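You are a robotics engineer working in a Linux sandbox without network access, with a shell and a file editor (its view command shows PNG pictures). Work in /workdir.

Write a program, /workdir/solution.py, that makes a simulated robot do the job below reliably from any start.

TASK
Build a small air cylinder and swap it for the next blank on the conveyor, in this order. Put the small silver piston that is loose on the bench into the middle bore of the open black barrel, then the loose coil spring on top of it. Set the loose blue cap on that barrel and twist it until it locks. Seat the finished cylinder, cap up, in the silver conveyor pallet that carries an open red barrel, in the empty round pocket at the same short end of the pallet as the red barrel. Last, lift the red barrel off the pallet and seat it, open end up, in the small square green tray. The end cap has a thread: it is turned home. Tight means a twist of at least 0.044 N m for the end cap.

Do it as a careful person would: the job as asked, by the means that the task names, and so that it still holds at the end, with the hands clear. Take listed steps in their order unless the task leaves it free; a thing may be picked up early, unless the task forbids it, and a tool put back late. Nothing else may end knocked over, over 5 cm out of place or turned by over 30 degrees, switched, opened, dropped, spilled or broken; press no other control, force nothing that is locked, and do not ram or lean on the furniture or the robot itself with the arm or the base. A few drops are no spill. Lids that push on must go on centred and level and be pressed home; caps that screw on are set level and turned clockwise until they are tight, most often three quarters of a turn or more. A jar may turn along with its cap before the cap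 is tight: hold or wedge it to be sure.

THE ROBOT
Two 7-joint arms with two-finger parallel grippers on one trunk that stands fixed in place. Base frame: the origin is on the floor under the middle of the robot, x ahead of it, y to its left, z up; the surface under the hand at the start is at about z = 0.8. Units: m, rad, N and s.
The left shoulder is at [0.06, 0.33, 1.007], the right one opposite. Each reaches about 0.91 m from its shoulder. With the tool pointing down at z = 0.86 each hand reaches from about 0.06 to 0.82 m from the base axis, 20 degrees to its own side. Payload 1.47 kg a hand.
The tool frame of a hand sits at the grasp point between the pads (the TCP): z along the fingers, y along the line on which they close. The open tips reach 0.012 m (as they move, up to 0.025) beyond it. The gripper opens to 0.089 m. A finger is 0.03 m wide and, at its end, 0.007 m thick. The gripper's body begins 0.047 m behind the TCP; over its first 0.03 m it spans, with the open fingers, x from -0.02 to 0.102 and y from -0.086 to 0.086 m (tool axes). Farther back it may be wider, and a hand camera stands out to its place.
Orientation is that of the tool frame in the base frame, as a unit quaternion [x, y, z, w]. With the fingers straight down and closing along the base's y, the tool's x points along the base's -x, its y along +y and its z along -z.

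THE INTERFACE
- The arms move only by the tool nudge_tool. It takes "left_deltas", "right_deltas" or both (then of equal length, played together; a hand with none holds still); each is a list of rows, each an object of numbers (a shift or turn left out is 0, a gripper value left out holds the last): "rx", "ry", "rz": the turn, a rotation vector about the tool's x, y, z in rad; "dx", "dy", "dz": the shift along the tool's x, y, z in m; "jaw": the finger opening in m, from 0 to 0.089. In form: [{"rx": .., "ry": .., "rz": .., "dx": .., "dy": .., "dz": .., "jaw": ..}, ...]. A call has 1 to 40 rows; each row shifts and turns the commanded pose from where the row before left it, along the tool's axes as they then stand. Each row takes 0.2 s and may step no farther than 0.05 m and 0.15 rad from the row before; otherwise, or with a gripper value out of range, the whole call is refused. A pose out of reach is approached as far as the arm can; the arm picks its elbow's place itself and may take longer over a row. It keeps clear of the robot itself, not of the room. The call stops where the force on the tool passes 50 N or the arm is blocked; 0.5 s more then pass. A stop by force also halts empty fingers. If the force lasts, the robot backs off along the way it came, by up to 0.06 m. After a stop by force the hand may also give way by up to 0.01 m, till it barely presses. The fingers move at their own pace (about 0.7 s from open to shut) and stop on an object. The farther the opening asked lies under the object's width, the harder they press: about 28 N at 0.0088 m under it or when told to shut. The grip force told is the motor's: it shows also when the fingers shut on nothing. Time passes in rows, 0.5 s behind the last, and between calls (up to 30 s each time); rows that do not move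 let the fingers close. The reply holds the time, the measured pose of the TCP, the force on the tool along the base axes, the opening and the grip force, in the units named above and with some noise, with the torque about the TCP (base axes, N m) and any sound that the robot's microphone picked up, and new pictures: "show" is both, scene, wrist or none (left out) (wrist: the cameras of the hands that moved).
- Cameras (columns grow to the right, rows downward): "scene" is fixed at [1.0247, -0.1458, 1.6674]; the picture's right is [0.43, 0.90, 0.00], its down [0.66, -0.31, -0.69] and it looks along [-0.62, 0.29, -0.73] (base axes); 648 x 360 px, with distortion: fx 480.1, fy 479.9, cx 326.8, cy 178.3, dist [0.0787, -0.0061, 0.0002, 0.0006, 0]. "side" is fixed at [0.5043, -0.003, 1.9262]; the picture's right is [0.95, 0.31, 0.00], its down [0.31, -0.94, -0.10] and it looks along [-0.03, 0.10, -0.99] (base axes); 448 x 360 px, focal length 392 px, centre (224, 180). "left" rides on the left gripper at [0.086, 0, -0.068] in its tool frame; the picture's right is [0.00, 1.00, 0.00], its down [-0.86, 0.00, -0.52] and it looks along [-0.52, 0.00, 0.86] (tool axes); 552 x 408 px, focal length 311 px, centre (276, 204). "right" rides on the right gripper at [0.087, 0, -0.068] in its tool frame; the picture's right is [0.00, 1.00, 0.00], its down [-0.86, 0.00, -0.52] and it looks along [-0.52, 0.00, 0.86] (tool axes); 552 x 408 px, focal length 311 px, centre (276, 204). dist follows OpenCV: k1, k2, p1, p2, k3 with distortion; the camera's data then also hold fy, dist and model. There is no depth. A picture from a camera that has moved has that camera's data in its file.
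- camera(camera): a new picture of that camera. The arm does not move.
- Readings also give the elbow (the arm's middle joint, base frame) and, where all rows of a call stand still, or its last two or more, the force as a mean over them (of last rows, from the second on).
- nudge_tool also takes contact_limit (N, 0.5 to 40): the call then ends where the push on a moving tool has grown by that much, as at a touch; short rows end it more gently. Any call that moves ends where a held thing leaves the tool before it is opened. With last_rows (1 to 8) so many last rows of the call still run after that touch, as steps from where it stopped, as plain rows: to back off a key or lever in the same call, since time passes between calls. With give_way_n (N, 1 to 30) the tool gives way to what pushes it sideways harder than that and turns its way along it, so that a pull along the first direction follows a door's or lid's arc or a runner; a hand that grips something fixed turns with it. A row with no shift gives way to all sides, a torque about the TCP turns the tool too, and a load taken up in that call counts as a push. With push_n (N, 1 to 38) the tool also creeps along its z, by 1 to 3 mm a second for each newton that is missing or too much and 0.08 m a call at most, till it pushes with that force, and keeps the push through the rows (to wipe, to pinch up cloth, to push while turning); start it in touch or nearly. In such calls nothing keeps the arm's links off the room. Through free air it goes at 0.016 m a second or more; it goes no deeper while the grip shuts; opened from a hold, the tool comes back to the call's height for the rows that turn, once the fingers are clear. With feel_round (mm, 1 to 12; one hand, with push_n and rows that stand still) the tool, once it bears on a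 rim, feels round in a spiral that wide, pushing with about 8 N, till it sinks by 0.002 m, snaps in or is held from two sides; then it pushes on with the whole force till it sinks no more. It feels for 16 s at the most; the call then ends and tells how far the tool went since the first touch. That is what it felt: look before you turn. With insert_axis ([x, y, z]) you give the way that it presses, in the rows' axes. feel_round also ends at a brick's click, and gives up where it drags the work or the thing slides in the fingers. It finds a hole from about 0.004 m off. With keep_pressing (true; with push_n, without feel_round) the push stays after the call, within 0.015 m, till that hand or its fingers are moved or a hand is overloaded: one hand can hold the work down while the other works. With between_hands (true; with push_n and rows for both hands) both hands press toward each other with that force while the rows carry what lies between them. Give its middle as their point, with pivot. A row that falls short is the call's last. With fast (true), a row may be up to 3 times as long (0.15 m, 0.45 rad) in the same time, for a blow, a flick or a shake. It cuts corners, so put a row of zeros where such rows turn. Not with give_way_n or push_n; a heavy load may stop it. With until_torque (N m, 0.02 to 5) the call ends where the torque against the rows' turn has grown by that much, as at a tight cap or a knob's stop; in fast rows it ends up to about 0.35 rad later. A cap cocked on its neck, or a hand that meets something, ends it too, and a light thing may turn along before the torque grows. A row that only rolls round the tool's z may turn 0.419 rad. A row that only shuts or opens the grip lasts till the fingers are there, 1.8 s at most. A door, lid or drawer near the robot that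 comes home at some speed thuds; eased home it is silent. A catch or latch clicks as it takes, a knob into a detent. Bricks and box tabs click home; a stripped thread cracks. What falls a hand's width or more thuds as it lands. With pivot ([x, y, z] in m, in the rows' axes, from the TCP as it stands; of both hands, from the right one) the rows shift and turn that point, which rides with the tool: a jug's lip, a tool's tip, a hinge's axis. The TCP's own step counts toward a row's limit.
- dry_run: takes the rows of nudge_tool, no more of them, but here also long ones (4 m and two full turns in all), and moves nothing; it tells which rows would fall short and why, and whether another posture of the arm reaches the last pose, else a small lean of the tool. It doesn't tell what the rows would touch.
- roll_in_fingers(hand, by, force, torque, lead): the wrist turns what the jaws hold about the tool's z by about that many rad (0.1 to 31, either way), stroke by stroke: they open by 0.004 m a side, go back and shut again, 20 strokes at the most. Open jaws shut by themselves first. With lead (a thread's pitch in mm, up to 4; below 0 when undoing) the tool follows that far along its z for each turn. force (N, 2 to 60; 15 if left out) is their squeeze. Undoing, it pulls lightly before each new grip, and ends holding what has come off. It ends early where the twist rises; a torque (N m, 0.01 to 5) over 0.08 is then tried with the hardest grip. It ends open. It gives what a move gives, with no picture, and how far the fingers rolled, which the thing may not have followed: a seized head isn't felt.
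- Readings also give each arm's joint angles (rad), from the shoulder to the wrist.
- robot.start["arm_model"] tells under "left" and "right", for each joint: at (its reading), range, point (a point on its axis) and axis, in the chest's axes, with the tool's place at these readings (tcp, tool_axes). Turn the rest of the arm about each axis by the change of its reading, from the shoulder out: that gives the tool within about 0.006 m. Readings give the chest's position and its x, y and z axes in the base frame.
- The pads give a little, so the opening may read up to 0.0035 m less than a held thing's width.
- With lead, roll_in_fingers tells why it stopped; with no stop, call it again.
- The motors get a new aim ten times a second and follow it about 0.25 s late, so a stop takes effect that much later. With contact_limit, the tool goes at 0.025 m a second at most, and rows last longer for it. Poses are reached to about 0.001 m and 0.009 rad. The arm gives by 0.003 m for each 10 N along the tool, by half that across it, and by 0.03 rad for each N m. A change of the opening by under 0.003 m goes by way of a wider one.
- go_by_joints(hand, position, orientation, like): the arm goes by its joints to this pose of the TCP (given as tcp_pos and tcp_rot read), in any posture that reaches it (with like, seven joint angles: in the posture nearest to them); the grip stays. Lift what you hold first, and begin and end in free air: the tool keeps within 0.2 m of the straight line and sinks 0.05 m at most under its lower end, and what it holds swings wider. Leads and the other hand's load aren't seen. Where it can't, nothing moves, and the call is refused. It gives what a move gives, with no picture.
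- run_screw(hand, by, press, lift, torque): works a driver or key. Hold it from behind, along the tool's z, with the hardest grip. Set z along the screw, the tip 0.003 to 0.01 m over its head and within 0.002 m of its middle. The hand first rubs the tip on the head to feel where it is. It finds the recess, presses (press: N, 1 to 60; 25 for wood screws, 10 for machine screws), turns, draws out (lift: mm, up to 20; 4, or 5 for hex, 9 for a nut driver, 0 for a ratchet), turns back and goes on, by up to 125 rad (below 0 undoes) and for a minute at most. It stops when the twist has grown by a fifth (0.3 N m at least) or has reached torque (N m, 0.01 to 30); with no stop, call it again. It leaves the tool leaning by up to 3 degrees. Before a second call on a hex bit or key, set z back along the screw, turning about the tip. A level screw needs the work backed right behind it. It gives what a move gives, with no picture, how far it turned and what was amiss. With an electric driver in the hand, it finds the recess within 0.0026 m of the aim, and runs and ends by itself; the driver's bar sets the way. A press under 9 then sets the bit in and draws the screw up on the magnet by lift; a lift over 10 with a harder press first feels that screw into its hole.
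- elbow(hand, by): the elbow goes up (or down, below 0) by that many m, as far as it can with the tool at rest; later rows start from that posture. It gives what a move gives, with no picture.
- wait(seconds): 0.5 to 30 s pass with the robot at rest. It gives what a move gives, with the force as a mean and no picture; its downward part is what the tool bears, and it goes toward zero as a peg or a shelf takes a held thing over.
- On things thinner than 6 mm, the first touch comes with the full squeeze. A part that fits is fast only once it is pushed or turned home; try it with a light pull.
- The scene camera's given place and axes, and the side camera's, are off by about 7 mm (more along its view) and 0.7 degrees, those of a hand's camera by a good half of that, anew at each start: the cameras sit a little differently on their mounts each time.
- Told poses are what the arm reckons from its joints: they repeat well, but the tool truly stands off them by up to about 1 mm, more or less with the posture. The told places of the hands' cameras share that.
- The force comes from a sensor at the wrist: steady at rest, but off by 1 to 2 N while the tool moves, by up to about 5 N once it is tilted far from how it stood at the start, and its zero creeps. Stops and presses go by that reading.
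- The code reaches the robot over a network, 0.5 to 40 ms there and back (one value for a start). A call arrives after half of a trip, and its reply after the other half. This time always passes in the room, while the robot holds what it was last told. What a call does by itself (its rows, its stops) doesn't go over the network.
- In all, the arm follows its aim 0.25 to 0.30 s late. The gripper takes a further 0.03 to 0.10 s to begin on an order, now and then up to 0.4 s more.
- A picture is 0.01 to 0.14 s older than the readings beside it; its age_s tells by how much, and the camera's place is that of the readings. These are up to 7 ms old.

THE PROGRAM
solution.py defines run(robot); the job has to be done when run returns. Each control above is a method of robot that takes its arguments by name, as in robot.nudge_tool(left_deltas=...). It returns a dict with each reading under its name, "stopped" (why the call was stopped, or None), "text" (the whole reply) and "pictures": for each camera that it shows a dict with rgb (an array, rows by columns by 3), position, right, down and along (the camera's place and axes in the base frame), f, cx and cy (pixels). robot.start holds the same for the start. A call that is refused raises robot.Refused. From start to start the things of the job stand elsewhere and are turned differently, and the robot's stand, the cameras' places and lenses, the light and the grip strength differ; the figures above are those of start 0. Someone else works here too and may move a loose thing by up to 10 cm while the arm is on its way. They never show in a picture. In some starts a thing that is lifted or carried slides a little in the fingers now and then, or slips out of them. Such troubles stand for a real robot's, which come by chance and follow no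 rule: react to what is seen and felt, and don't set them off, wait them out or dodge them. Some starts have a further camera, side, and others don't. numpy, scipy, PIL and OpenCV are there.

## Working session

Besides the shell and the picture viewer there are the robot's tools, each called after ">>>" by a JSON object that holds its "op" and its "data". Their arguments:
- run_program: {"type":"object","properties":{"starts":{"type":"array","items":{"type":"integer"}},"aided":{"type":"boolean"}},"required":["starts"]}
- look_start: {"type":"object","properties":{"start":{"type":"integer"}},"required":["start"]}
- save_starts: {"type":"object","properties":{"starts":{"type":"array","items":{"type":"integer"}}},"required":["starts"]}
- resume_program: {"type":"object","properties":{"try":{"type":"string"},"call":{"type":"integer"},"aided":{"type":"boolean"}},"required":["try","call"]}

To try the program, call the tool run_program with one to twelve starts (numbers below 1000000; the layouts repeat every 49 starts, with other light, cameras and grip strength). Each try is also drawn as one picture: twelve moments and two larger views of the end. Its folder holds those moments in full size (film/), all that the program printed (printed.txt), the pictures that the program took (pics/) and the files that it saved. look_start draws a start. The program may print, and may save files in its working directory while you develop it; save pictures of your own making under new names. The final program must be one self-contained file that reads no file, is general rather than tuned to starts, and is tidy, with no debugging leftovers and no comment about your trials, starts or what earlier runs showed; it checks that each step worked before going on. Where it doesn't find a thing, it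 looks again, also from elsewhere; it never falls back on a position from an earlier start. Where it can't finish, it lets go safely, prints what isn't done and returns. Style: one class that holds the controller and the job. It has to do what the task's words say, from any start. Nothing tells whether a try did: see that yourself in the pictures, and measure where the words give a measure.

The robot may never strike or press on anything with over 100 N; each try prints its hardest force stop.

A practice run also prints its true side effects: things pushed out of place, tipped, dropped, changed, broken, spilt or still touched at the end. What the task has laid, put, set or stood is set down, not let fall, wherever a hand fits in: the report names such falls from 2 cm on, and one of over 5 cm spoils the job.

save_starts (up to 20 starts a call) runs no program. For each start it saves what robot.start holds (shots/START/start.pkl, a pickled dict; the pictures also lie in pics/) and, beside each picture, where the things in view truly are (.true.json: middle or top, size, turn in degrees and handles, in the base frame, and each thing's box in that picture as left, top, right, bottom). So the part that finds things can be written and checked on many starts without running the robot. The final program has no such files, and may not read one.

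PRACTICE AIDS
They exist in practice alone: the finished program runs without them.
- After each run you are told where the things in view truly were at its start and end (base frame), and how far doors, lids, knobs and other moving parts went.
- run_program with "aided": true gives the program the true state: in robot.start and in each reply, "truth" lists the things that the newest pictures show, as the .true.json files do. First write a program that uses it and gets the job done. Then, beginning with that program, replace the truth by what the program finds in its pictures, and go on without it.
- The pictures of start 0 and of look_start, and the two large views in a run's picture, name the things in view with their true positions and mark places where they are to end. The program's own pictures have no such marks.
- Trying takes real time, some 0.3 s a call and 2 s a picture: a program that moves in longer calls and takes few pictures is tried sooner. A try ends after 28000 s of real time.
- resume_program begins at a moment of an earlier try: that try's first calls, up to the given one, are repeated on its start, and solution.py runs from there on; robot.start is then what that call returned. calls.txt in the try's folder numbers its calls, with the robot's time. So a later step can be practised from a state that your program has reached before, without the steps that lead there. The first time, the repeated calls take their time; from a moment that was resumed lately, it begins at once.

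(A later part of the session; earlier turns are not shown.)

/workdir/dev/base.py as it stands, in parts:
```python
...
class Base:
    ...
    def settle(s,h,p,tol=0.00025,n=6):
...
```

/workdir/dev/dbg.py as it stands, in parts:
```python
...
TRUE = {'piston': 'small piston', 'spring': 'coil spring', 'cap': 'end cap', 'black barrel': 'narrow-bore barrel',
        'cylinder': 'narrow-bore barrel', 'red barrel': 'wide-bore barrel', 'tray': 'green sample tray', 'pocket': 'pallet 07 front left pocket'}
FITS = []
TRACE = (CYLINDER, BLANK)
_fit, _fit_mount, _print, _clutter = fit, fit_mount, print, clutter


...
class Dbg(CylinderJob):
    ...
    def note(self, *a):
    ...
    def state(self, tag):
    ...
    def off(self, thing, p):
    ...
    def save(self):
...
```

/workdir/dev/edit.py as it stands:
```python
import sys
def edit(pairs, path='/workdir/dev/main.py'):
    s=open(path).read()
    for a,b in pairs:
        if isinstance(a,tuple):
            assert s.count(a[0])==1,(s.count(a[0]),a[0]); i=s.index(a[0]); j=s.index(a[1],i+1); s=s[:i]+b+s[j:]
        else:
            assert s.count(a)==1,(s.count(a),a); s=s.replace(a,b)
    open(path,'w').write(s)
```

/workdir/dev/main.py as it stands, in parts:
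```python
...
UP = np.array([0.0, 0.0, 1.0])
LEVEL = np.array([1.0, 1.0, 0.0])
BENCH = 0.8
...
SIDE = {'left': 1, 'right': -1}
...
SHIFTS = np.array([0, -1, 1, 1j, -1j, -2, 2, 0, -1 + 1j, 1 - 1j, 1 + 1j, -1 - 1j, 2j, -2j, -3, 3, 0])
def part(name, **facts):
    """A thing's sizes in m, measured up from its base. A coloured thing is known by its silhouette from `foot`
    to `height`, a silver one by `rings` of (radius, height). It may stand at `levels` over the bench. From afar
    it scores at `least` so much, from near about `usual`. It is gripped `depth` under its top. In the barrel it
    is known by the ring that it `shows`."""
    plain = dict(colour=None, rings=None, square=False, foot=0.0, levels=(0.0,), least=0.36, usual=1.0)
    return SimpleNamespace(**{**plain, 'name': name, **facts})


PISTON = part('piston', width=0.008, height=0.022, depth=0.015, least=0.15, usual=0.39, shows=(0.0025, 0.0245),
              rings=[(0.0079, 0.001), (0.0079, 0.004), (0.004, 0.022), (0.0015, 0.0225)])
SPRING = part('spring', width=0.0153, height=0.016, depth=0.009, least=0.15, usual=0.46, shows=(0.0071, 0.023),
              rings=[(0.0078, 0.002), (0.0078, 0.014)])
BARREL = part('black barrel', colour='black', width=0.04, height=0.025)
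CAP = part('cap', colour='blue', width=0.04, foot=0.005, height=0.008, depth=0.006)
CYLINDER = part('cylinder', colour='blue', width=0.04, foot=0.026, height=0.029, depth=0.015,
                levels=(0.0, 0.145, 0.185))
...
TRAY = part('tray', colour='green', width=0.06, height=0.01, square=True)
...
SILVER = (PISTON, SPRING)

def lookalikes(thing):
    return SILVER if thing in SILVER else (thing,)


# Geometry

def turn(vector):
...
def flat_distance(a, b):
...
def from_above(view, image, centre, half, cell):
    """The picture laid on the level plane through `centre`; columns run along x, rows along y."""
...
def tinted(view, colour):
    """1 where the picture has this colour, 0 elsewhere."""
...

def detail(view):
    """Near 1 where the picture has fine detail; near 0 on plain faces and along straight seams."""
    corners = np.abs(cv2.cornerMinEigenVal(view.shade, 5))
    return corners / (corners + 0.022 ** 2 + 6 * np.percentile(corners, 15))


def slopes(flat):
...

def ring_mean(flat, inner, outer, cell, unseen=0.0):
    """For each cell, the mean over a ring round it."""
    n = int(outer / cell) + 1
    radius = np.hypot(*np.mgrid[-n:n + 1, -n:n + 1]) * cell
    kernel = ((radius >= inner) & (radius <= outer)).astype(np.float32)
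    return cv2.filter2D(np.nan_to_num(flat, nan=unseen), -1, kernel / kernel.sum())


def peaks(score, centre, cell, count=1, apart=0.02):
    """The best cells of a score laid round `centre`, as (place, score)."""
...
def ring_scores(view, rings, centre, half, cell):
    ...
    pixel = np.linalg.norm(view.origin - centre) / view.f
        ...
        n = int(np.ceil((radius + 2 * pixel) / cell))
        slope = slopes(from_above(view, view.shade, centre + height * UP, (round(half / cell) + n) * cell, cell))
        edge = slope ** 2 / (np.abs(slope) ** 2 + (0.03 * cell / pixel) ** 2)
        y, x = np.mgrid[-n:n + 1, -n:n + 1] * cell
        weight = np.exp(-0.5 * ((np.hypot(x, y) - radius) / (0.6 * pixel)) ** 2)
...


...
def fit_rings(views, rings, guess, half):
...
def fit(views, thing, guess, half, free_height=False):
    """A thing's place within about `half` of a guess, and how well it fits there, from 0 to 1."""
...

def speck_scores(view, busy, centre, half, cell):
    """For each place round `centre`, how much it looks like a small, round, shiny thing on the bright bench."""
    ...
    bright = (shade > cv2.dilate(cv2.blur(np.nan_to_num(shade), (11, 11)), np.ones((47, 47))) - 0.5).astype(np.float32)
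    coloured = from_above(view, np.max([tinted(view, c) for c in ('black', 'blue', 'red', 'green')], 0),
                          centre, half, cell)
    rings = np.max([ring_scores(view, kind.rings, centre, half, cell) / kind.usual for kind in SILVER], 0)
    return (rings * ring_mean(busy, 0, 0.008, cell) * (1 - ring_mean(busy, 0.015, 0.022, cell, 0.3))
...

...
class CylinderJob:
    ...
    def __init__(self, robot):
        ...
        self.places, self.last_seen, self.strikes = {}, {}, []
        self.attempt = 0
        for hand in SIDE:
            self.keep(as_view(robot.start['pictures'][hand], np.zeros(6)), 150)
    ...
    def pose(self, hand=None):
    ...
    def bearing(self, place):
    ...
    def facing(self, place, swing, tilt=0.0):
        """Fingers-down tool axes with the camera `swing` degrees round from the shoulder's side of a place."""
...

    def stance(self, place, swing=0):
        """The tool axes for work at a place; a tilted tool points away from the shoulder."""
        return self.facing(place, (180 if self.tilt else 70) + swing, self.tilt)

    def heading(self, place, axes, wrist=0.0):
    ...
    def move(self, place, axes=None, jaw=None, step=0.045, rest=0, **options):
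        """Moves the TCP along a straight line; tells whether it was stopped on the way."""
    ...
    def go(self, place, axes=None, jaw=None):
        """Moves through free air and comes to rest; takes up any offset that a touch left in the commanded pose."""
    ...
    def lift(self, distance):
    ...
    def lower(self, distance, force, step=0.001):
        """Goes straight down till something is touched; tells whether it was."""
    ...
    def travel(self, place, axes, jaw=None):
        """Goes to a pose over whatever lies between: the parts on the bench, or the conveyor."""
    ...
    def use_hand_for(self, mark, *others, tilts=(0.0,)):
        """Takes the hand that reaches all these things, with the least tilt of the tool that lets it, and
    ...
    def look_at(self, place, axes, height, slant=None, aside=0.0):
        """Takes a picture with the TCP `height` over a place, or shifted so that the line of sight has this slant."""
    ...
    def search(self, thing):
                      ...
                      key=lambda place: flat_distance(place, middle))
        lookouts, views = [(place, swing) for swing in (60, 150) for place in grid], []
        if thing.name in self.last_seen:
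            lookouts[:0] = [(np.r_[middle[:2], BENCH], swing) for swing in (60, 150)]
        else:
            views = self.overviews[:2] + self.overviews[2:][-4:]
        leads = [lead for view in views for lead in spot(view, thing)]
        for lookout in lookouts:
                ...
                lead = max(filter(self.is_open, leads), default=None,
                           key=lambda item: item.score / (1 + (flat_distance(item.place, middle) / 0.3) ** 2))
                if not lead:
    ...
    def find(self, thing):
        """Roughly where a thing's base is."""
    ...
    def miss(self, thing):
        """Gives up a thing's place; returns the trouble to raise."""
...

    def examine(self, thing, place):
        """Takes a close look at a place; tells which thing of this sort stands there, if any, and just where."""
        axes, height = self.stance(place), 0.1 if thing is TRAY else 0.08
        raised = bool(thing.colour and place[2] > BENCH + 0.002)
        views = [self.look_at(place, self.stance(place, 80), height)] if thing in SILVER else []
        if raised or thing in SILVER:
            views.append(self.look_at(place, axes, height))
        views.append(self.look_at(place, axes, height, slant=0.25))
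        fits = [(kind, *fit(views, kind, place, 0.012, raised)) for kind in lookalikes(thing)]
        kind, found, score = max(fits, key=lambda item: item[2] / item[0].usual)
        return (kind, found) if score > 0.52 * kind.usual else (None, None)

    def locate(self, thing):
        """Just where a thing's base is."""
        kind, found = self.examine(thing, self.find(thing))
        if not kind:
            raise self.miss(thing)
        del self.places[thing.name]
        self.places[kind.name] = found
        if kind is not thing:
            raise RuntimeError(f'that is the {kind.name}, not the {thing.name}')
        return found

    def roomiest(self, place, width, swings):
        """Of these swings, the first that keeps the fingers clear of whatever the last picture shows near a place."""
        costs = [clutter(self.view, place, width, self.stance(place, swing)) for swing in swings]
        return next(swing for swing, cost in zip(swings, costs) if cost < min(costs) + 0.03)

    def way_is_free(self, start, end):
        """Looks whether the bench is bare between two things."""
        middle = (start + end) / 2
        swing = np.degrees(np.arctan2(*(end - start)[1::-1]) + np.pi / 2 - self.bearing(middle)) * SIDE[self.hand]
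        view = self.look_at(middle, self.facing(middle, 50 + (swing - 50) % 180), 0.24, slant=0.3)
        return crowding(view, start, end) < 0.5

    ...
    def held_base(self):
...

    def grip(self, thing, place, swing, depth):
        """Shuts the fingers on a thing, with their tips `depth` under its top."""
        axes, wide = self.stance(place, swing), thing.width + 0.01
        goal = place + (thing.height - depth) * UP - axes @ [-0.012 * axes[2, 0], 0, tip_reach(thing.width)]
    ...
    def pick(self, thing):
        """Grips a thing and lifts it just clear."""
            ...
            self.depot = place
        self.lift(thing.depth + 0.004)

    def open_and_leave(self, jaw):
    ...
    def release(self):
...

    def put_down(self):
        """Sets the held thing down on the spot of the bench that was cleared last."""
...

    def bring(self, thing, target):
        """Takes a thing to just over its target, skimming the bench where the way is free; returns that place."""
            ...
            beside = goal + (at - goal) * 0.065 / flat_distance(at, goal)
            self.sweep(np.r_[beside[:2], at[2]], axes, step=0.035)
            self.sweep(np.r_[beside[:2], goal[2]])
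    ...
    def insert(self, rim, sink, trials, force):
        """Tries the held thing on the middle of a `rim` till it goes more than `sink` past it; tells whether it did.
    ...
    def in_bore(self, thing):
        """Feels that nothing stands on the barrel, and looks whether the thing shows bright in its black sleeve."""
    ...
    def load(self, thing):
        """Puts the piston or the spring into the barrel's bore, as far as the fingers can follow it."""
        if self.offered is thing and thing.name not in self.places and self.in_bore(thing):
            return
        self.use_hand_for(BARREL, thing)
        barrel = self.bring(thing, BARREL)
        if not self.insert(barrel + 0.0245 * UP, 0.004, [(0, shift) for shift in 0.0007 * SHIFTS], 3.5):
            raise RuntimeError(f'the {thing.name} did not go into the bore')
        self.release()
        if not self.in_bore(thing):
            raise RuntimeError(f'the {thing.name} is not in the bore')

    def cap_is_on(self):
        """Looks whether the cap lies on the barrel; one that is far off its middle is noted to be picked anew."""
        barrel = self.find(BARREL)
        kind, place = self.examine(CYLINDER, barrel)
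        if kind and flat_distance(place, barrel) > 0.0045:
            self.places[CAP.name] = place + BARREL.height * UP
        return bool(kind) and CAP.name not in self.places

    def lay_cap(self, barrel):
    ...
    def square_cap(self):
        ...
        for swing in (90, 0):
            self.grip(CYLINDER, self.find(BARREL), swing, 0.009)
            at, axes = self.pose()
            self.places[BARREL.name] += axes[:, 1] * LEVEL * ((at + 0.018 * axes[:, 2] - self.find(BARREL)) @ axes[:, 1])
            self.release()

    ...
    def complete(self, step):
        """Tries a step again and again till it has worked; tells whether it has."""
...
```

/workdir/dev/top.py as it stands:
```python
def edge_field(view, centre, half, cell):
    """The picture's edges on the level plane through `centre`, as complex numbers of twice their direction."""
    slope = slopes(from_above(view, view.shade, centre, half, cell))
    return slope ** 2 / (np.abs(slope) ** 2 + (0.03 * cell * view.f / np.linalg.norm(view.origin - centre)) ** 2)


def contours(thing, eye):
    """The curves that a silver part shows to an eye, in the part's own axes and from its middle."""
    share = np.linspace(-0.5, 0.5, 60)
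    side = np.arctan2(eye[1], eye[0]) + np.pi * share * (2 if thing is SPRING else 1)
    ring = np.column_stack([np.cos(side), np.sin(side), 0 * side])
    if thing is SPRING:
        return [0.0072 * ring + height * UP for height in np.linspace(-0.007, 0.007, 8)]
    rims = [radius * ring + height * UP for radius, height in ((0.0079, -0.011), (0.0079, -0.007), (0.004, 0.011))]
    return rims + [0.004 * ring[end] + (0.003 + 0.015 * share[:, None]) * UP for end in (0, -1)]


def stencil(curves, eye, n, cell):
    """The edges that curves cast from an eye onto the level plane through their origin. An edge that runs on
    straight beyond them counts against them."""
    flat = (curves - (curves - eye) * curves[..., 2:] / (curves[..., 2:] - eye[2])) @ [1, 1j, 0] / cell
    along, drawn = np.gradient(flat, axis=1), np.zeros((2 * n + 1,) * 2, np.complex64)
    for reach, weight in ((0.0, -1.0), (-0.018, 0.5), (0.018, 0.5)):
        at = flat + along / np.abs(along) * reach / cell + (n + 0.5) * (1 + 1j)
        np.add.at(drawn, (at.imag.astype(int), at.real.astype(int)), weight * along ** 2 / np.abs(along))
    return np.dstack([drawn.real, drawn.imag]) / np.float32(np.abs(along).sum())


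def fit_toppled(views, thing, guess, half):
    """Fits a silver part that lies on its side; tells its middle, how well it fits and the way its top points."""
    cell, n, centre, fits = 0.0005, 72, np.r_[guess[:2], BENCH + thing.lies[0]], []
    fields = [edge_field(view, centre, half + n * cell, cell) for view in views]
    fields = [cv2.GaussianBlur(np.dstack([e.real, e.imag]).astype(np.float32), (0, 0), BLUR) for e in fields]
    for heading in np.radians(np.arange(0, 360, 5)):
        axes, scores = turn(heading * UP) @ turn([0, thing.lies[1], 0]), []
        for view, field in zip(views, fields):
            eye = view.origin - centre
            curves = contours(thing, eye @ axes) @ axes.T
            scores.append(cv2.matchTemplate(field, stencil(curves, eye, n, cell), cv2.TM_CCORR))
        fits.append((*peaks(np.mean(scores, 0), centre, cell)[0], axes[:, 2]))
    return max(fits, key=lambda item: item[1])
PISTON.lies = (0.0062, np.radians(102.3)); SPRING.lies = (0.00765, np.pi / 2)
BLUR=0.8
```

```bash
cd /workdir/dev; cp main.py main_v4.py; cat > /tmp/e.py <<'E'
from edit import edit
edit([
('''    it scores at `least` so much, from near about `usual`. It is gripped `depth` under its top. In the barrel it
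    is known by the ring that it `shows`."""''','''    it scores at `least` so much, from near about `usual`. It is gripped `depth` under its top. In the barrel it
    is known by the ring that it `shows`. Toppled, it `lies` with its middle so high and its axis so far over."""'''),
('''              rings=[(0.0079, 0.001), (0.0079, 0.004), (0.004, 0.022), (0.0015, 0.0225)])''','''              rings=[(0.0079, 0.001), (0.0079, 0.004), (0.004, 0.022), (0.0015, 0.0225)], lies=(0.0062, 1.785))'''),
('''              rings=[(0.0078, 0.002), (0.0078, 0.014)])''','''              rings=[(0.0078, 0.002), (0.0078, 0.014)], lies=(0.0077, np.pi / 2))'''),
('''

def lookalikes(thing):
    return SILVER if thing in SILVER else (thing,)
''',''),
('''def detail(view):''','''def painted(view):
    return np.max([tinted(view, colour) for colour in ('black', 'blue', 'red', 'green')], 0)


def detail(view):'''),
('''def ring_mean(flat''','''def edge_field(view, centre, half, cell):
    """The edges on the level plane through `centre`, as complex numbers up to 1 that hold twice their direction."""
    slope = slopes(from_above(view, view.shade, centre, half, cell))
    return slope ** 2 / (np.abs(slope) ** 2 + (0.03 * cell * view.f / np.linalg.norm(view.origin - centre)) ** 2)


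def ring_mean(flat'''),
('''        slope = slopes(from_above(view, view.shade, centre + height * UP, (round(half / cell) + n) * cell, cell))
        edge = slope ** 2 / (np.abs(slope) ** 2 + (0.03 * cell / pixel) ** 2)
''','''        edge = edge_field(view, centre + height * UP, (round(half / cell) + n) * cell, cell)
'''),
('''def speck_scores(''','''def contours(thing, eye):
    """The curves that a silver part shows to an eye, in the part's own axes and from its middle."""
    share = np.linspace(-0.5, 0.5, 60)
    angle = np.arctan2(eye[1], eye[0]) + np.pi * share * (2 if thing is SPRING else 1)
    ring = np.column_stack([np.cos(angle), np.sin(angle), 0 * angle])
    if thing is SPRING:
        return np.array([0.0072 * ring + height * UP for height in np.linspace(-0.007, 0.007, 8)])
    rims = [radius * ring + height * UP for radius, height in ((0.0079, -0.011), (0.0079, -0.007), (0.004, 0.011))]
    return np.array(rims + [0.004 * ring[end] + (0.003 + 0.015 * share[:, None]) * UP for end in (0, -1)])


def stencil(curves, eye, n, cell):
    """The edges that curves cast from an eye onto the level plane through their origin. An edge that runs on
    straight beyond them counts against them."""
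    flat = (curves - (curves - eye) * curves[..., 2:] / (curves[..., 2:] - eye[2])) @ [1, 1j, 0] / cell
    along, drawn = np.gradient(flat, axis=1), np.zeros((2 * n + 1,) * 2, np.complex64)
    for beyond, weight in ((0.0, -1.0), (-0.018, 0.5), (0.018, 0.5)):
        at = flat + along / np.abs(along) * beyond / cell + (n + 0.5) * (1 + 1j)
        np.add.at(drawn, (at.imag.astype(int), at.real.astype(int)), weight * along ** 2 / np.abs(along))
    return np.dstack([drawn.real, drawn.imag]) / np.float32(np.abs(along).sum())


def fit_toppled(views, thing, guess, half):
    """Fits a silver part that lies on its side; tells its middle, how well it fits and where its top points."""
    cell, n, centre, fits = 0.0005, 72, guess + thing.lies[0] * UP, []
    fields = [edge_field(view, centre, half + n * cell, cell) for view in views]
    fields = [cv2.GaussianBlur(np.dstack([f.real, f.imag]).astype(np.float32), (0, 0), 0.8) for f in fields]
    for heading in np.radians(np.arange(0, 360, 5)):
        axes, scores = turn(heading * UP) @ turn([0, thing.lies[1], 0]), []
        for view, field in zip(views, fields):
            eye = view.origin - centre
            scores.append(cv2.matchTemplate(field, stencil(contours(thing, eye @ axes) @ axes.T, eye, n, cell),
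                                            cv2.TM_CCORR))
        fits.append((*peaks(np.mean(scores, 0), centre, cell)[0], axes[:, 2]))
    return max(fits, key=lambda item: item[1])


def fit_silver(views, thing, guess):
    """A silver part's likelier pose, standing or toppled, with a score that is about 1 for a true one."""
    base, standing = fit_rings(views, thing.rings, guess, 0.012)
    middle, lying, top = fit_toppled(views, thing, guess, 0.012)
    if standing / thing.usual > lying / 0.38:
        return SimpleNamespace(thing=thing, place=base, top=None, score=standing / thing.usual)
    return SimpleNamespace(thing=thing, place=middle - thing.lies[0] * UP, top=top, score=lying / 0.38)


def relief(views, place):
    """How much of a place's surroundings shows edges that lie off the bench, as those of fixtures do."""
    half, cell = 0.08, 0.001
    edges = [np.float32(np.abs(slopes(from_above(view, view.shade, place, half, cell))) > 0.04) for view in views]
    parts = np.max([np.nan_to_num(from_above(view, painted(view), place, half, cell), nan=1) for view in views], 0)
    shared = np.min([cv2.dilate(edge, np.ones((5, 5))) for edge in edges], 0)
    stray = np.max(edges, 0) * (1 - shared) * (1 - cv2.dilate(parts, np.ones((7, 7))))
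    return float(ring_mean(stray, 0.025, half, cell)[len(stray) // 2, len(stray) // 2])


def speck_scores('''),
('''    coloured = from_above(view, np.max([tinted(view, c) for c in ('black', 'blue', 'red', 'green')], 0),
                          centre, half, cell)
''','''    coloured = from_above(view, painted(view), centre, half, cell)
'''),
('''        self.attempt = 0
''','''        self.loose, self.attempt = list(SILVER), 0
'''),
('''    def stance(self, place, swing=0):''','''    def stance(self, place, swing=0, lean=0.0):'''),
('''+ swing, self.tilt)
''','''+ swing, self.tilt + lean)
'''),
('''        lookouts, views = [(place, swing) for swing in (60, 150) for place in grid], []
        if thing.name in self.last_seen:
            lookouts[:0] = [(np.r_[middle[:2], BENCH], swing) for swing in (60, 150)]
        else:
            views = self.overviews[:2] + self.overviews[2:][-4:]
''','''        lookouts = [(place, swing) for swing in (60, 150) for place in grid]
        views, near = self.overviews[:2] + self.overviews[2:][-4:], 0.3
        if thing.name in self.last_seen:
            lookouts[:0] = [(np.r_[middle[:2], BENCH], swing) for swing in (60, 150)]
            views, near = [], 0.15
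'''),
('middle) / 0.3) ** 2))','middle) / near) ** 2))'),
(('    def examine(self','    def roomiest'),'''    def examine(self, thing, place):
        """Takes a close look at a place; tells just where the thing stands there, if it does."""
        raised = bool(thing.colour and place[2] > BENCH + 0.002)
        views = [self.look_at(place, self.stance(place), 0.1 if thing is TRAY else 0.08, slant)
                 for slant in ((None, 0.25) if raised else (0.25,))]
        found, score = fit(views, thing, place, 0.012, raised)
        return found if score > 0.52 else None

    def identify(self, thing, place):
        """Like `examine`, for the silver parts, which look alike from afar and may have toppled."""
        views = [self.look_at(place, self.stance(place, swing), 0.08, slant)
                 for swing, slant in ((80, None), (0, None), (0, 0.25))]
        seen = max((fit_silver(views, kind, place) for kind in self.loose), key=lambda item: item.score)
        if seen.score < 0.5 or relief(views, seen.place * LEVEL + BENCH * UP) > 0.075:
            return None
        if seen.thing is thing and seen.top is None:
            return seen.place
        if seen.top is not None:
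            self.miss(thing)
            self.stand_up(seen.thing, seen.place, seen.top)
            raise RuntimeError(f'the {seen.thing.name} had toppled')
        del self.places[thing.name]
        self.places[seen.thing.name] = seen.place
        raise RuntimeError(f'that is the {seen.thing.name}, not the {thing.name}')

    def locate(self, thing):
        """Just where a thing's base is."""
        found = (self.identify if thing in SILVER else self.examine)(thing, self.find(thing))
        if found is None:
            raise self.miss(thing)
        self.places[thing.name] = found
        return found

'''),
('''    def grip(self, thing, place, swing, depth):''','''    def grip(self, thing, place, swing, depth, lean=0.0):'''),
('self.stance(place, swing), thing.width + 0.01','self.stance(place, swing, lean), thing.width + 0.01'),
('''        self.lift(thing.depth + 0.004)
''','''        self.lift(0.01 if thing in (*SILVER, CAP) else 0.02)
'''),
(('    def put_down(self):','    def bring('),'''    def set_down(self):
        self.lower(0.022, 3)
        self.places[self.held.thing.name] = np.r_[self.held_base()[:2], BENCH]
        self.release()

    def put_down(self):
        """Sets the held thing down on the spot of the bench that was cleared last."""
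        axes = self.stance(self.depot, self.held.swing)
        self.travel(self.depot + 0.015 * UP - axes @ self.held.point, axes)
        self.set_down()

    def stand_up(self, thing, place, top):
        """Takes a toppled part by its foot with a corner of the fingertips, tips it up and lets it settle.
        A piston that points the wrong way for the wrist is only turned round."""
        swing = np.degrees(np.arctan2(-top[1], -top[0]) - self.bearing(place)) * SIDE[self.hand] % 360
        backward = not 50 < swing < 310
        if backward:
            top, swing = -top, (swing + 180) % 360
        self.grip(part(thing.name, width=0.0155, height=0.016), place + (0.014 - thing.height / 2) * top * LEVEL,
                  swing - 70, 0.013, lean=-0.14)
        self.depot = place
        self.lift(0.01)
        for swing, tilt in [(70, -0.14)] if backward and thing is PISTON else [(240, 0.0), (240, 1.1)]:
            if self.move(self.goal[self.hand][0], self.facing(place, swing, tilt), contact_limit=8):
                raise RuntimeError(f'there is no room to stand the {thing.name} up')
        self.set_down()

'''),
('axes, step=0.035)','axes, step=0.022)'),
('''        if self.offered is thing and thing.name not in self.places and self.in_bore(thing):
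            return
        self.use_hand_for(BARREL, thing)
        barrel = self.bring(thing, BARREL)
        if not self.insert(barrel + 0.0245 * UP, 0.004, [(0, shift) for shift in 0.0007 * SHIFTS], 3.5):
            raise RuntimeError(f'the {thing.name} did not go into the bore')
        self.release()
        if not self.in_bore(thing):
            raise RuntimeError(f'the {thing.name} is not in the bore')
''','''        if self.offered is not thing or thing.name in self.places or not self.in_bore(thing):
            self.offered = None
            self.use_hand_for(BARREL, thing)
            barrel = self.bring(thing, BARREL)
            if not self.insert(barrel + 0.0245 * UP, 0.004, [(0, shift) for shift in 0.0007 * SHIFTS], 3.5):
                raise RuntimeError(f'the {thing.name} did not go into the bore')
            self.release()
            if not self.in_bore(thing):
                raise RuntimeError(f'the {thing.name} is not in the bore')
        self.loose.remove(thing)
'''),
('''        kind, place = self.examine(CYLINDER, barrel)
        if kind and flat_distance(place, barrel) > 0.0045:
            self.places[CAP.name] = place + BARREL.height * UP
        return bool(kind) and CAP.name not in self.places
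''','''        place = self.examine(CYLINDER, barrel)
        if place is not None and flat_distance(place, barrel) > 0.0045:
            self.places[CAP.name] = place + BARREL.height * UP
        return place is not None and CAP.name not in self.places
'''),
('''            self.grip(CYLINDER, self.find(BARREL), swing, 0.009)
            at, axes = self.pose()
            self.places[BARREL.name] += axes[:, 1] * LEVEL * ((at + 0.018 * axes[:, 2] - self.find(BARREL)) @ axes[:, 1])
''','''            barrel = self.find(BARREL)
            self.grip(CYLINDER, barrel, swing, 0.009)
            at, axes = self.pose()
            self.places[BARREL.name] = barrel + axes[:, 1] * LEVEL * ((at + 0.018 * axes[:, 2] - barrel) @ axes[:, 1])
'''),
])
edit([
('''_fit, _fit_mount, _print, _clutter = fit, fit_mount, print, clutter
''','''_fit, _fit_mount, _print, _fit_silver, _relief = fit, fit_mount, print, fit_silver, relief


def fit_silver(views, thing, guess):
    r = _fit_silver(views, thing, guess); FITS.append((thing.name + ('' if r.top is None else ' lying'), round(float(r.score), 2))); return r


def relief(*a):
    r = _relief(*a); FITS.append(('relief', round(r, 3))); return r
'''),
(('    def examine(self','    def way_is_free'),'''    def examine(self, thing, place):
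        FITS.clear(); p = super().examine(thing, place)
        self.note('   located', thing.name, p, FITS[:4], *(self.off(thing, p) if p is not None else ())); return p

    def identify(self, thing, place):
        FITS.clear(); p = None
        try:
            p = super().identify(thing, place); return p
        finally:
            self.note('   located', thing.name, p, FITS[:4], *(self.off(thing, p) if p is not None else ()))

    def stand_up(self, thing, place, top):
        self.note('   stand up', thing.name, place, np.degrees(np.arctan2(top[1], top[0])).round(), *self.off(thing, place), 'yaw', self.truth.get((TRUE[thing.name], False), {}).get('yaw'))
        super().stand_up(thing, place, top)

    def set_down(self):
        self.state('set down'); super().set_down()

'''),
],'/workdir/dev/dbg.py')
E
PYTHONPATH=. python /tmp/e.py; cat > e13.py <<'E'


class Exp(Dbg):
    def topple(self, thing, swing):
        self.pick(thing)
        spot_ = self.home[thing.name]
        axes = self.stance(spot_, self.held.swing)
        self.travel(spot_ + 0.02 * UP - axes @ self.held.point, axes)
        self.go(self.goal[self.hand][0], self.facing(spot_, swing))
        self.go(self.goal[self.hand][0], self.facing(spot_, swing, 1.0))
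        self.lower(0.05, 3)
        self.last_seen[thing.name] = self.held_base()
        self.release()
        self.note('TOPPLED', thing.name, swing)

    def run(self):
        self.home = {}
        for thing in SILVER:
            def first():
                self.use_hand_for(BARREL, thing); self.home[thing.name] = self.locate(thing)
            self.complete(first)
            for swing in (240, 70, 270, 210):
                self.complete(lambda: self.topple(thing, swing))
                self.complete(lambda: self.locate(thing))


def run(robot):
    global JOB
    JOB = Exp(robot)
    try:
        JOB.run()
    except Exception:
        import traceback; JOB.note(traceback.format_exc())
    finally:
        JOB.save()
E
cat main.py dbg.py e13.py > ../solution.py; python -m pyflakes main.py; awk 'length>120' main.py
```

```text
python3.13: No module named pyflakes
```

>>> {"op": "run_program", "data": {"starts": [0], "aided": true}}

```text
start 0: the program ran to its end; ended at 2682 s after 1666 calls; force stops 60, the hardest at 59 N; side effects: tester lid is still touched; picture: runs/028_start0/film.png
truly, at the start (base frame, m): small piston middle [0.444, -0.192, 0.811], turned 26.0 degrees; barrel black top [0.367, -0.074, 0.802], turned -153.0 degrees; coil spring middle [0.277, -0.046, 0.808], turned -3.0 degrees; narrow-bore barrel middle [0.367, -0.074, 0.812], turned -116.0 degrees; pallet 07 front left pocket top [0.711, 0.274, 0.965], turned -90.0 degrees; wide-bore barrel middle [0.711, 0.208, 0.977], turned -80.0 degrees; green sample tray top [0.518, -0.033, 0.804], turned 141.0 degrees; end cap middle [0.319, -0.2, 0.804], turned -90.0 degrees; relay module middle [0.489, -0.125, 0.821], turned -78.0 degrees; green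 sample tray middle [0.518, -0.033, 0.805], turned 141.0 degrees
truly, at the end (base frame, m): small piston middle [0.443, -0.193, 0.806], turned -106.0 degrees; barrel black top [0.367, -0.074, 0.802], turned -153.0 degrees; coil spring middle [0.287, -0.043, 0.808], turned -58.0 degrees; narrow-bore barrel middle [0.367, -0.074, 0.812], turned -116.0 degrees; pallet 07 front left pocket top [0.711, 0.274, 0.965], turned -90.0 degrees; wide-bore barrel middle [0.711, 0.208, 0.977], turned -80.0 degrees; green sample tray top [0.518, -0.033, 0.804], turned 141.0 degrees; cylinder tester lid middle [0.577, -0.825, 0.861], turned to -0.0 degrees (shut 0.0, open 105.0); emergency stop button middle [0.615, -0.683, 0.877], slid to 0.0 (shut 0.0, open 0.007); cylinder test button middle [0.563, -0.9, 0.834], slid to -0.0 (shut 0.0, open 0.003); pallet stop switch middle [0.622, -0.601, 0.861], turned to 0.0 degrees (shut 0.0, open 90.0); cylinder tray middle [0.705, -0.705, 0.805], turned -90.0 degrees; cap feed button middle [0.555, -0.541, 0.854], slid to -0.0 (shut 0.0, open 0.003); belt direction switch middle [0.622, -0.527, 0.861], turned to 0.0 degrees (shut 0.0, open 90.0); belt stop button middle [0.555, -0.493, 0.854], slid to -0.0 (shut 0.0, open 0.003); belt start button middle [0.555, -0.445, 0.854], slid to -0.0 (shut 0.0, open 0.003)
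truly, parts that move: left data plug front screw turns from 0 (shut) to 720 (open) degrees: 0 at the start, 0 to 0 on the way, 0 at the end; breaker box door turns from 0 (shut) to 100 (open) degrees: 0 at the start, 0 to 0 on the way, 0 at the end; circuit breaker turns from 0 (shut) to 50 (open) degrees: 50 at the start, 50 to 50 on the way, 50 at the end; belt start button slides from 0 (shut) to 3 (open) mm: -0 at the start, -0 to -0 on the way, -0 at the end; right data plug front screw turns from 0 (shut) to 720 (open) degrees: 0 at the start, 0 to 0 on the way, 0 at the end; main switch turns from 0 (shut) to 90 (open) degrees: 90 at the start, 90 to 90 on the way, 90 at the end; belt stop button slides from 0 (shut) to 3 (open) mm: -0 at the start, -0 to -0 on the way, -0 at the end; right data plug back screw turns from 0 (shut) to 720 (open) degrees: 0 at the start, 0 to 0 on the way, 0 at the end
 its way.
Trouble: the hand was stopped on its way.
Trouble: the hand was stopped on its way.
Trouble: the hand was stopped on its way.
Trouble: the hand was stopped on its way.
Trouble: the hand was stopped on its way.
Trouble: the hand was stopped on its way.
Trouble: the hand was stopped on its way.
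Trouble: the hand was stopped on its way.
Trouble: the spring had toppled.
Trouble: the spring had toppled.
Trouble: the piston had toppled.
Trouble: the spring is not where it was seen.
Trouble: the fingers missed the spring.
Trouble: the hand was stopped on its way.
Trouble: the spring is not where it was seen.
Trouble: the spring is not where it was seen.
Trouble: the fingers missed the piston.
Trouble: the spring had toppled.
Trouble: the fingers missed the spring.
Trouble: the hand was stopped on its way.
Trouble: the hand was stopped on its way.
Trouble: the hand was stopped on its way.
Trouble: the hand was stopped on its way.
Trouble: the hand was stopped on its way.
Trouble: the hand was stopped on its way.
Trouble: the hand was stopped on its way.
Trouble: the hand was stopped on its way.
Trouble: the hand was stopped on its way.
Trouble: the hand was stopped on its way.
Trouble: the hand was stopped on its way.
Trouble: the hand was stopped on its way.
Trouble: the hand was stopped on its way.
Trouble: the hand was stopped on its way.
Trouble: the hand was stopped on its way.
Trouble: the hand was stopped on its way.
Trouble: the hand was stopped on its way.
Trouble: the hand was stopped on its way.
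Trouble: the hand was stopped on its way.
Trouble: the hand was stopped on its way.
Trouble: the hand was stopped on its way.
Trouble: the hand was stopped on its way.
Trouble: the hand was stopped on its way.
Trouble: the hand was stopped on its way.
Trouble: the hand was stopped on its way.
Trouble: the hand was stopped on its way.
Trouble: the hand was stopped on its way.
Trouble: the hand was stopped on its way.
Trouble: the hand was stopped on its way.
Trouble: the hand was stopped on its way.
Trouble: the hand was stopped on its way.
Trouble: the hand was stopped on its way.
Trouble: the hand was stopped on its way.
Trouble: the hand was stopped on its way.
Trouble: the hand was stopped on its way.
Trouble: the hand was stopped on its way.
Trouble: the hand was stopped on its way.
Trouble: the hand was stopped on its way.
Trouble: the hand was stopped on its way.
Trouble: the hand was stopped on its way.
Trouble: the hand was stopped on its way.
```

```bash
cd /workdir; grep -vE " look |overview of|stops so far" runs/028_start0/say.txt | cut -c1-190 | head -95
```

```text
   0.0 STEP call 0 None
   7.0    found black barrel [ 0.3665 -0.0734  0.8   ] off [-0.5  0.6] tilt 0
  10.1    found piston [ 0.2791 -0.0451  0.8   ] off [-164.9  146.9] tilt 0
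  23.5 mount [ 0.8  1.2 -1.3  0.7 -4.6  5.6] [ 0.3671 -0.074   0.8   ] 0.9262
  30.2    located piston None [('piston', 0.58), ('spring', 1.02), ('relief', 0.023)]
  30.2 PRINT Trouble: that is the spring, not the piston.
  37.4    found piston [ 0.4428 -0.1923  0.8   ] off [-1.2 -0.3] tilt 0
  47.1    located piston [ 0.444 -0.192  0.8  ] [('piston', 0.95), ('spring', 0.51), ('relief', 0.008)] off [ 0. -0.] tilt 0
  47.1 STEP call 33 right
  55.8    located piston [ 0.444  -0.1921  0.8   ] [('piston', 1.02), ('spring', 0.57), ('relief', 0.009)] off [ 0.  -0.1] tilt 0
  64.0 PICKED piston call 44 right [0.444, -0.1915, 0.8413] F [0.5, 0.1, -0.2] jaw 0.0075 27.8 
  72.2 PRINT Trouble: the piston slipped out of the fingers.
  72.9 STOP call 49 right [0.4441, -0.1915, 0.8511] F [0.3, 0.1, 0.2] jaw 0.0 22.8 stopped in row 1 (right hand): the held thing left the tool; the commanded pose is now the measured one
  84.2    found piston [ 0.4462 -0.1921  0.8   ] off [ 2.2 -1.1] tilt 0
  92.1    located piston [ 0.4437 -0.1912  0.8   ] [('piston', 1.01), ('spring', 0.63), ('relief', 0.008)] off [-0.3 -0.2] tilt 0
 101.3 PICKED piston call 66 right [0.4437, -0.1917, 0.8417] F [0.2, -0.1, 0.0] jaw 0.0081 28.5 
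 118.1    PECK piston True z 8.8 drift [ 464.9 -209.4] F [-0.9, 0.8, -0.8] call 72
 120.8 TOPPLED piston 240
 120.8 STEP call 74 right
 129.4       NOW small piston [0.455, -0.193, 0.806] tilt 103 was [0.444, -0.191, 0.811]
 133.3    found piston [ 0.4629 -0.1935  0.8   ] off [ 7.9 -0.5] tilt 103
 141.2    stand up spring [ 0.4524 -0.1915  0.8   ] 55.0 off [ 175.4 -145.5] tilt 0 yaw -3.0
 153.6    located piston None [('piston lying', 1.09), ('spring lying', 1.11), ('relief', 0.009)]
 153.6 PRINT Trouble: the fingers missed the spring.
 160.3       NOW small piston [0.451, -0.191, 0.806] tilt 102 was [0.455, -0.193, 0.806]
 164.4    found piston [ 0.4571 -0.1955  0.8   ] off [ 6.1 -4.5] tilt 102
 172.4    stand up piston [ 0.4506 -0.1905  0.8   ] 145.0 off [-0.4  0.5] tilt 102 yaw 9.0
 189.3 set down call 113 right [0.4458, -0.1884, 0.8375] F [-0.8, 0.9, -1.4] jaw 0.0153 25.5 
 192.7    PECK piston True z 15.2 drift [ 464.7 -204.2] F [-0.9, 1.3, -0.7] call 114
 195.4    located piston None [('piston lying', 1.15), ('spring lying', 1.1), ('relief', 0.01)]
 195.4 PRINT Trouble: the piston had toppled.
 201.0       NOW small piston [0.451, -0.193, 0.811] tilt 0 was [0.451, -0.191, 0.806]
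 205.4    located piston [ 0.4528 -0.1934  0.8   ] [('piston', 0.68), ('spring', 0.54), ('relief', 0.004)] off [ 1.8 -0.4] tilt 0
 205.4 STEP call 123 right
 214.5    located piston [ 0.452  -0.1934  0.8   ] [('piston', 0.98), ('spring', 0.61), ('relief', 0.01)] off [ 1.  -0.4] tilt 0
 223.9 PICKED piston call 134 right [0.4515, -0.1933, 0.8417] F [0.2, 0.1, 0.0] jaw 0.0081 28.0 
 237.0    PECK piston True z 8.0 drift [ 427.  -171.6] F [-0.8, 0.1, 0.7] call 140
 239.8 TOPPLED piston 70
 239.8 STEP call 142 right
 244.2       NOW small piston [0.439, -0.184, 0.806] tilt 103 was [0.451, -0.193, 0.811]
 248.3    found piston [ 0.4353 -0.1779  0.8   ] off [-3.7  6.1] tilt 103
 256.5    stand up piston [ 0.4388 -0.1844  0.8   ] -45.0 off [-0.2 -0.4] tilt 103 yaw 144.0
 272.9 set down call 161 right [0.4434, -0.188, 0.8374] F [-1.3, 0.9, -1.7] jaw 0.0156 26.2 
 276.4    PECK piston True z 14.3 drift [ 461.7 -203. ] F [-0.6, 1.1, -0.3] call 162
 279.2    located piston None [('piston lying', 1.05), ('spring lying', 0.6), ('relief', 0.011)]
 279.2 PRINT Trouble: the piston had toppled.
 285.5       NOW small piston [0.447, -0.193, 0.811] tilt 0 was [0.439, -0.184, 0.806]
 290.0    located piston None [('piston', 0.4), ('spring', 0.48)]
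 290.0 PRINT Trouble: the piston is not where it was seen.
 299.2    found piston [ 0.4466 -0.1925  0.8   ] off [-0.4  0.5] tilt 0
 307.3    located piston [ 0.4468 -0.1926  0.8   ] [('piston', 0.94), ('spring', 0.56), ('relief', 0.01)] off [-0.2  0.4] tilt 0
 307.3 STEP call 185 right
 316.5    located piston [ 0.4471 -0.1926  0.8   ] [('piston', 0.98), ('spring', 0.53), ('relief', 0.01)] off [0.1 0.4] tilt 0
 326.6 PICKED piston call 197 right [0.4477, -0.1933, 0.8419] F [0.2, -0.3, -0.1] jaw 0.0081 27.3 
 344.1    PECK piston True z 10.9 drift [ 455.  -218.6] F [-0.2, 0.6, 0.7] call 203
 346.9 TOPPLED piston 270
 346.9 STEP call 205 right
 357.3       NOW small piston [0.447, -0.203, 0.806] tilt 102 was [0.447, -0.193, 0.811]
 361.3    found piston [ 0.4537 -0.2064  0.8   ] off [ 6.7 -3.4] tilt 102
 369.4    stand up spring [ 0.4467 -0.2004  0.8   ] 25.0 off [ 169.7 -154.4] tilt 0 yaw -3.0
 382.2    located piston None [('piston lying', 0.99), ('spring lying', 1.16), ('relief', 0.001)]
 382.2 PRINT Trouble: the fingers missed the spring.
 392.7    found piston [ 0.4487 -0.2057  0.8   ] off [ 1.7 -5.7] tilt 102
 400.6    stand up spring [ 0.4467 -0.1982  0.8   ] 25.0 off [ 169.7 -152.2] tilt 0 yaw -3.0
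 413.4    located piston None [('piston lying', 0.99), ('spring lying', 1.16), ('relief', 0.003)]
 413.4 PRINT Trouble: the fingers missed the spring.
 424.7    found piston [ 0.4767 -0.1224  0.8   ] off [30.7 75.6] tilt 102
 432.8    stand up spring [ 0.4867 -0.1104  0.8   ] 110.0 off [209.7 -64.4] tilt 0 yaw -3.0
 438.2 STOP call 260 right [0.4841, -0.0972, 0.865] F [-2.0, -1.0, 6.4] jaw 0.0264 1.4 stopped in row 2 (right hand): the force on the tool passed its limit at 57 N (the readings are from af
 438.2    located piston None [('piston lying', 0.77), ('spring lying', 0.8), ('relief', 0.059)]
 438.2 PRINT Trouble: the hand was stopped on its way.
 439.5 msg call 261 right [0.4841, -0.0981, 0.873] F [0.3, -0.4, 0.0] jaw 0.0279 0.1 
 441.1 msg call 262 right [0.484, -0.0993, 1.0435] F [0.6, 0.1, -0.2] jaw 0.0261 0.0 
 443.2 msg call 263 right [0.4295, -0.0945, 1.0677] F [0.5, -0.5, -0.2] jaw 0.0888 0.0 
 444.4 msg call 264 right [0.4304, -0.0905, 1.0702] F [0.6, -0.6, 0.1] jaw 0.0888 0.1 
 448.5 msg call 266 right [0.527, -0.0994, 1.0698] F [0.3, -0.5, -0.2] jaw 0.0888 0.1 
 452.0 msg call 268 right [0.516, -0.2539, 1.0712] F [0.6, -0.3, -0.1] jaw 0.0888 0.1 
 453.2 msg call 269 right [0.5164, -0.2554, 1.07] F [0.6, 0.0, 0.2] jaw 0.0888 0.1 
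 453.2    found piston [ 0.5389 -0.3118  0.8   ] off [  92.9 -113.8] tilt 102
 456.9 msg call 271 right [0.5392, -0.3111, 1.0449] F [0.1, -0.2, 0.3] jaw 0.0888 0.1 
 458.7 msg call 272 right [0.5383, -0.3127, 0.8789] F [0.3, -0.1, 0.0] jaw 0.0888 0.2 
 459.9 msg call 273 right [0.5401, -0.3113, 0.8811] F [0.4, -0.3, 0.1] jaw 0.0888 0.1 
 462.9 msg call 275 right [0.5382, -0.3124, 0.8796] F [0.7, -0.3, -0.2] jaw 0.0888 0.0 
 464.4 msg call 277 right [0.5568, -0.3582, 0.8793] F [0.4, -0.2, 0.0] jaw 0.0888 0.1 
 464.4    stand up piston [ 0.5454 -0.3133  0.8   ] 95.0 off [  99.4 -115.3] tilt 102 yaw -106.0
 467.6 msg call 279 right [0.5449, -0.3093, 0.8726] F [0.4, -0.4, 0.0] jaw 0.0255 0.1 
 468.7 msg call 280 right [0.5442, -0.3091, 0.8485] F [0.5, 0.2, 0.4] jaw 0.0255 0.1 
 471.1 msg call 281 right [0.5442, -0.3087, 0.8278] F [0.7, -0.2, 0.0] jaw 0.0255 0.0 
 472.7 msg call 282 right [0.5441, -0.3087, 0.8278] F [0.6, 0.0, 0.0] jaw 0.0048 0.2 
 474.3 msg call 283 right [0.5441, -0.3087, 0.8278] F [0.7, -0.2, -0.1] jaw 0.0261 0.1 
 475.5 msg call 284 right [0.5438, -0.3087, 0.8626] F [0.5, 0.0, 0.1] jaw 0.0261 0.1 
 475.5    located piston None [('piston lying', 0.76), ('spring lying', 0.68), ('relief', 0.031)]
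 475.5 PRINT Trouble: the fingers missed the piston.
 476.2 msg call 285 right [0.5445, -0.3084, 0.8721] F [0.6, -0.7, -0.5] jaw 0.0261 0.0 
 477.6 msg call 286 right [0.5449, -0.3071, 1.0449] F [0.5, 0.3, 0.0] jaw 0.0261 0.0 
```

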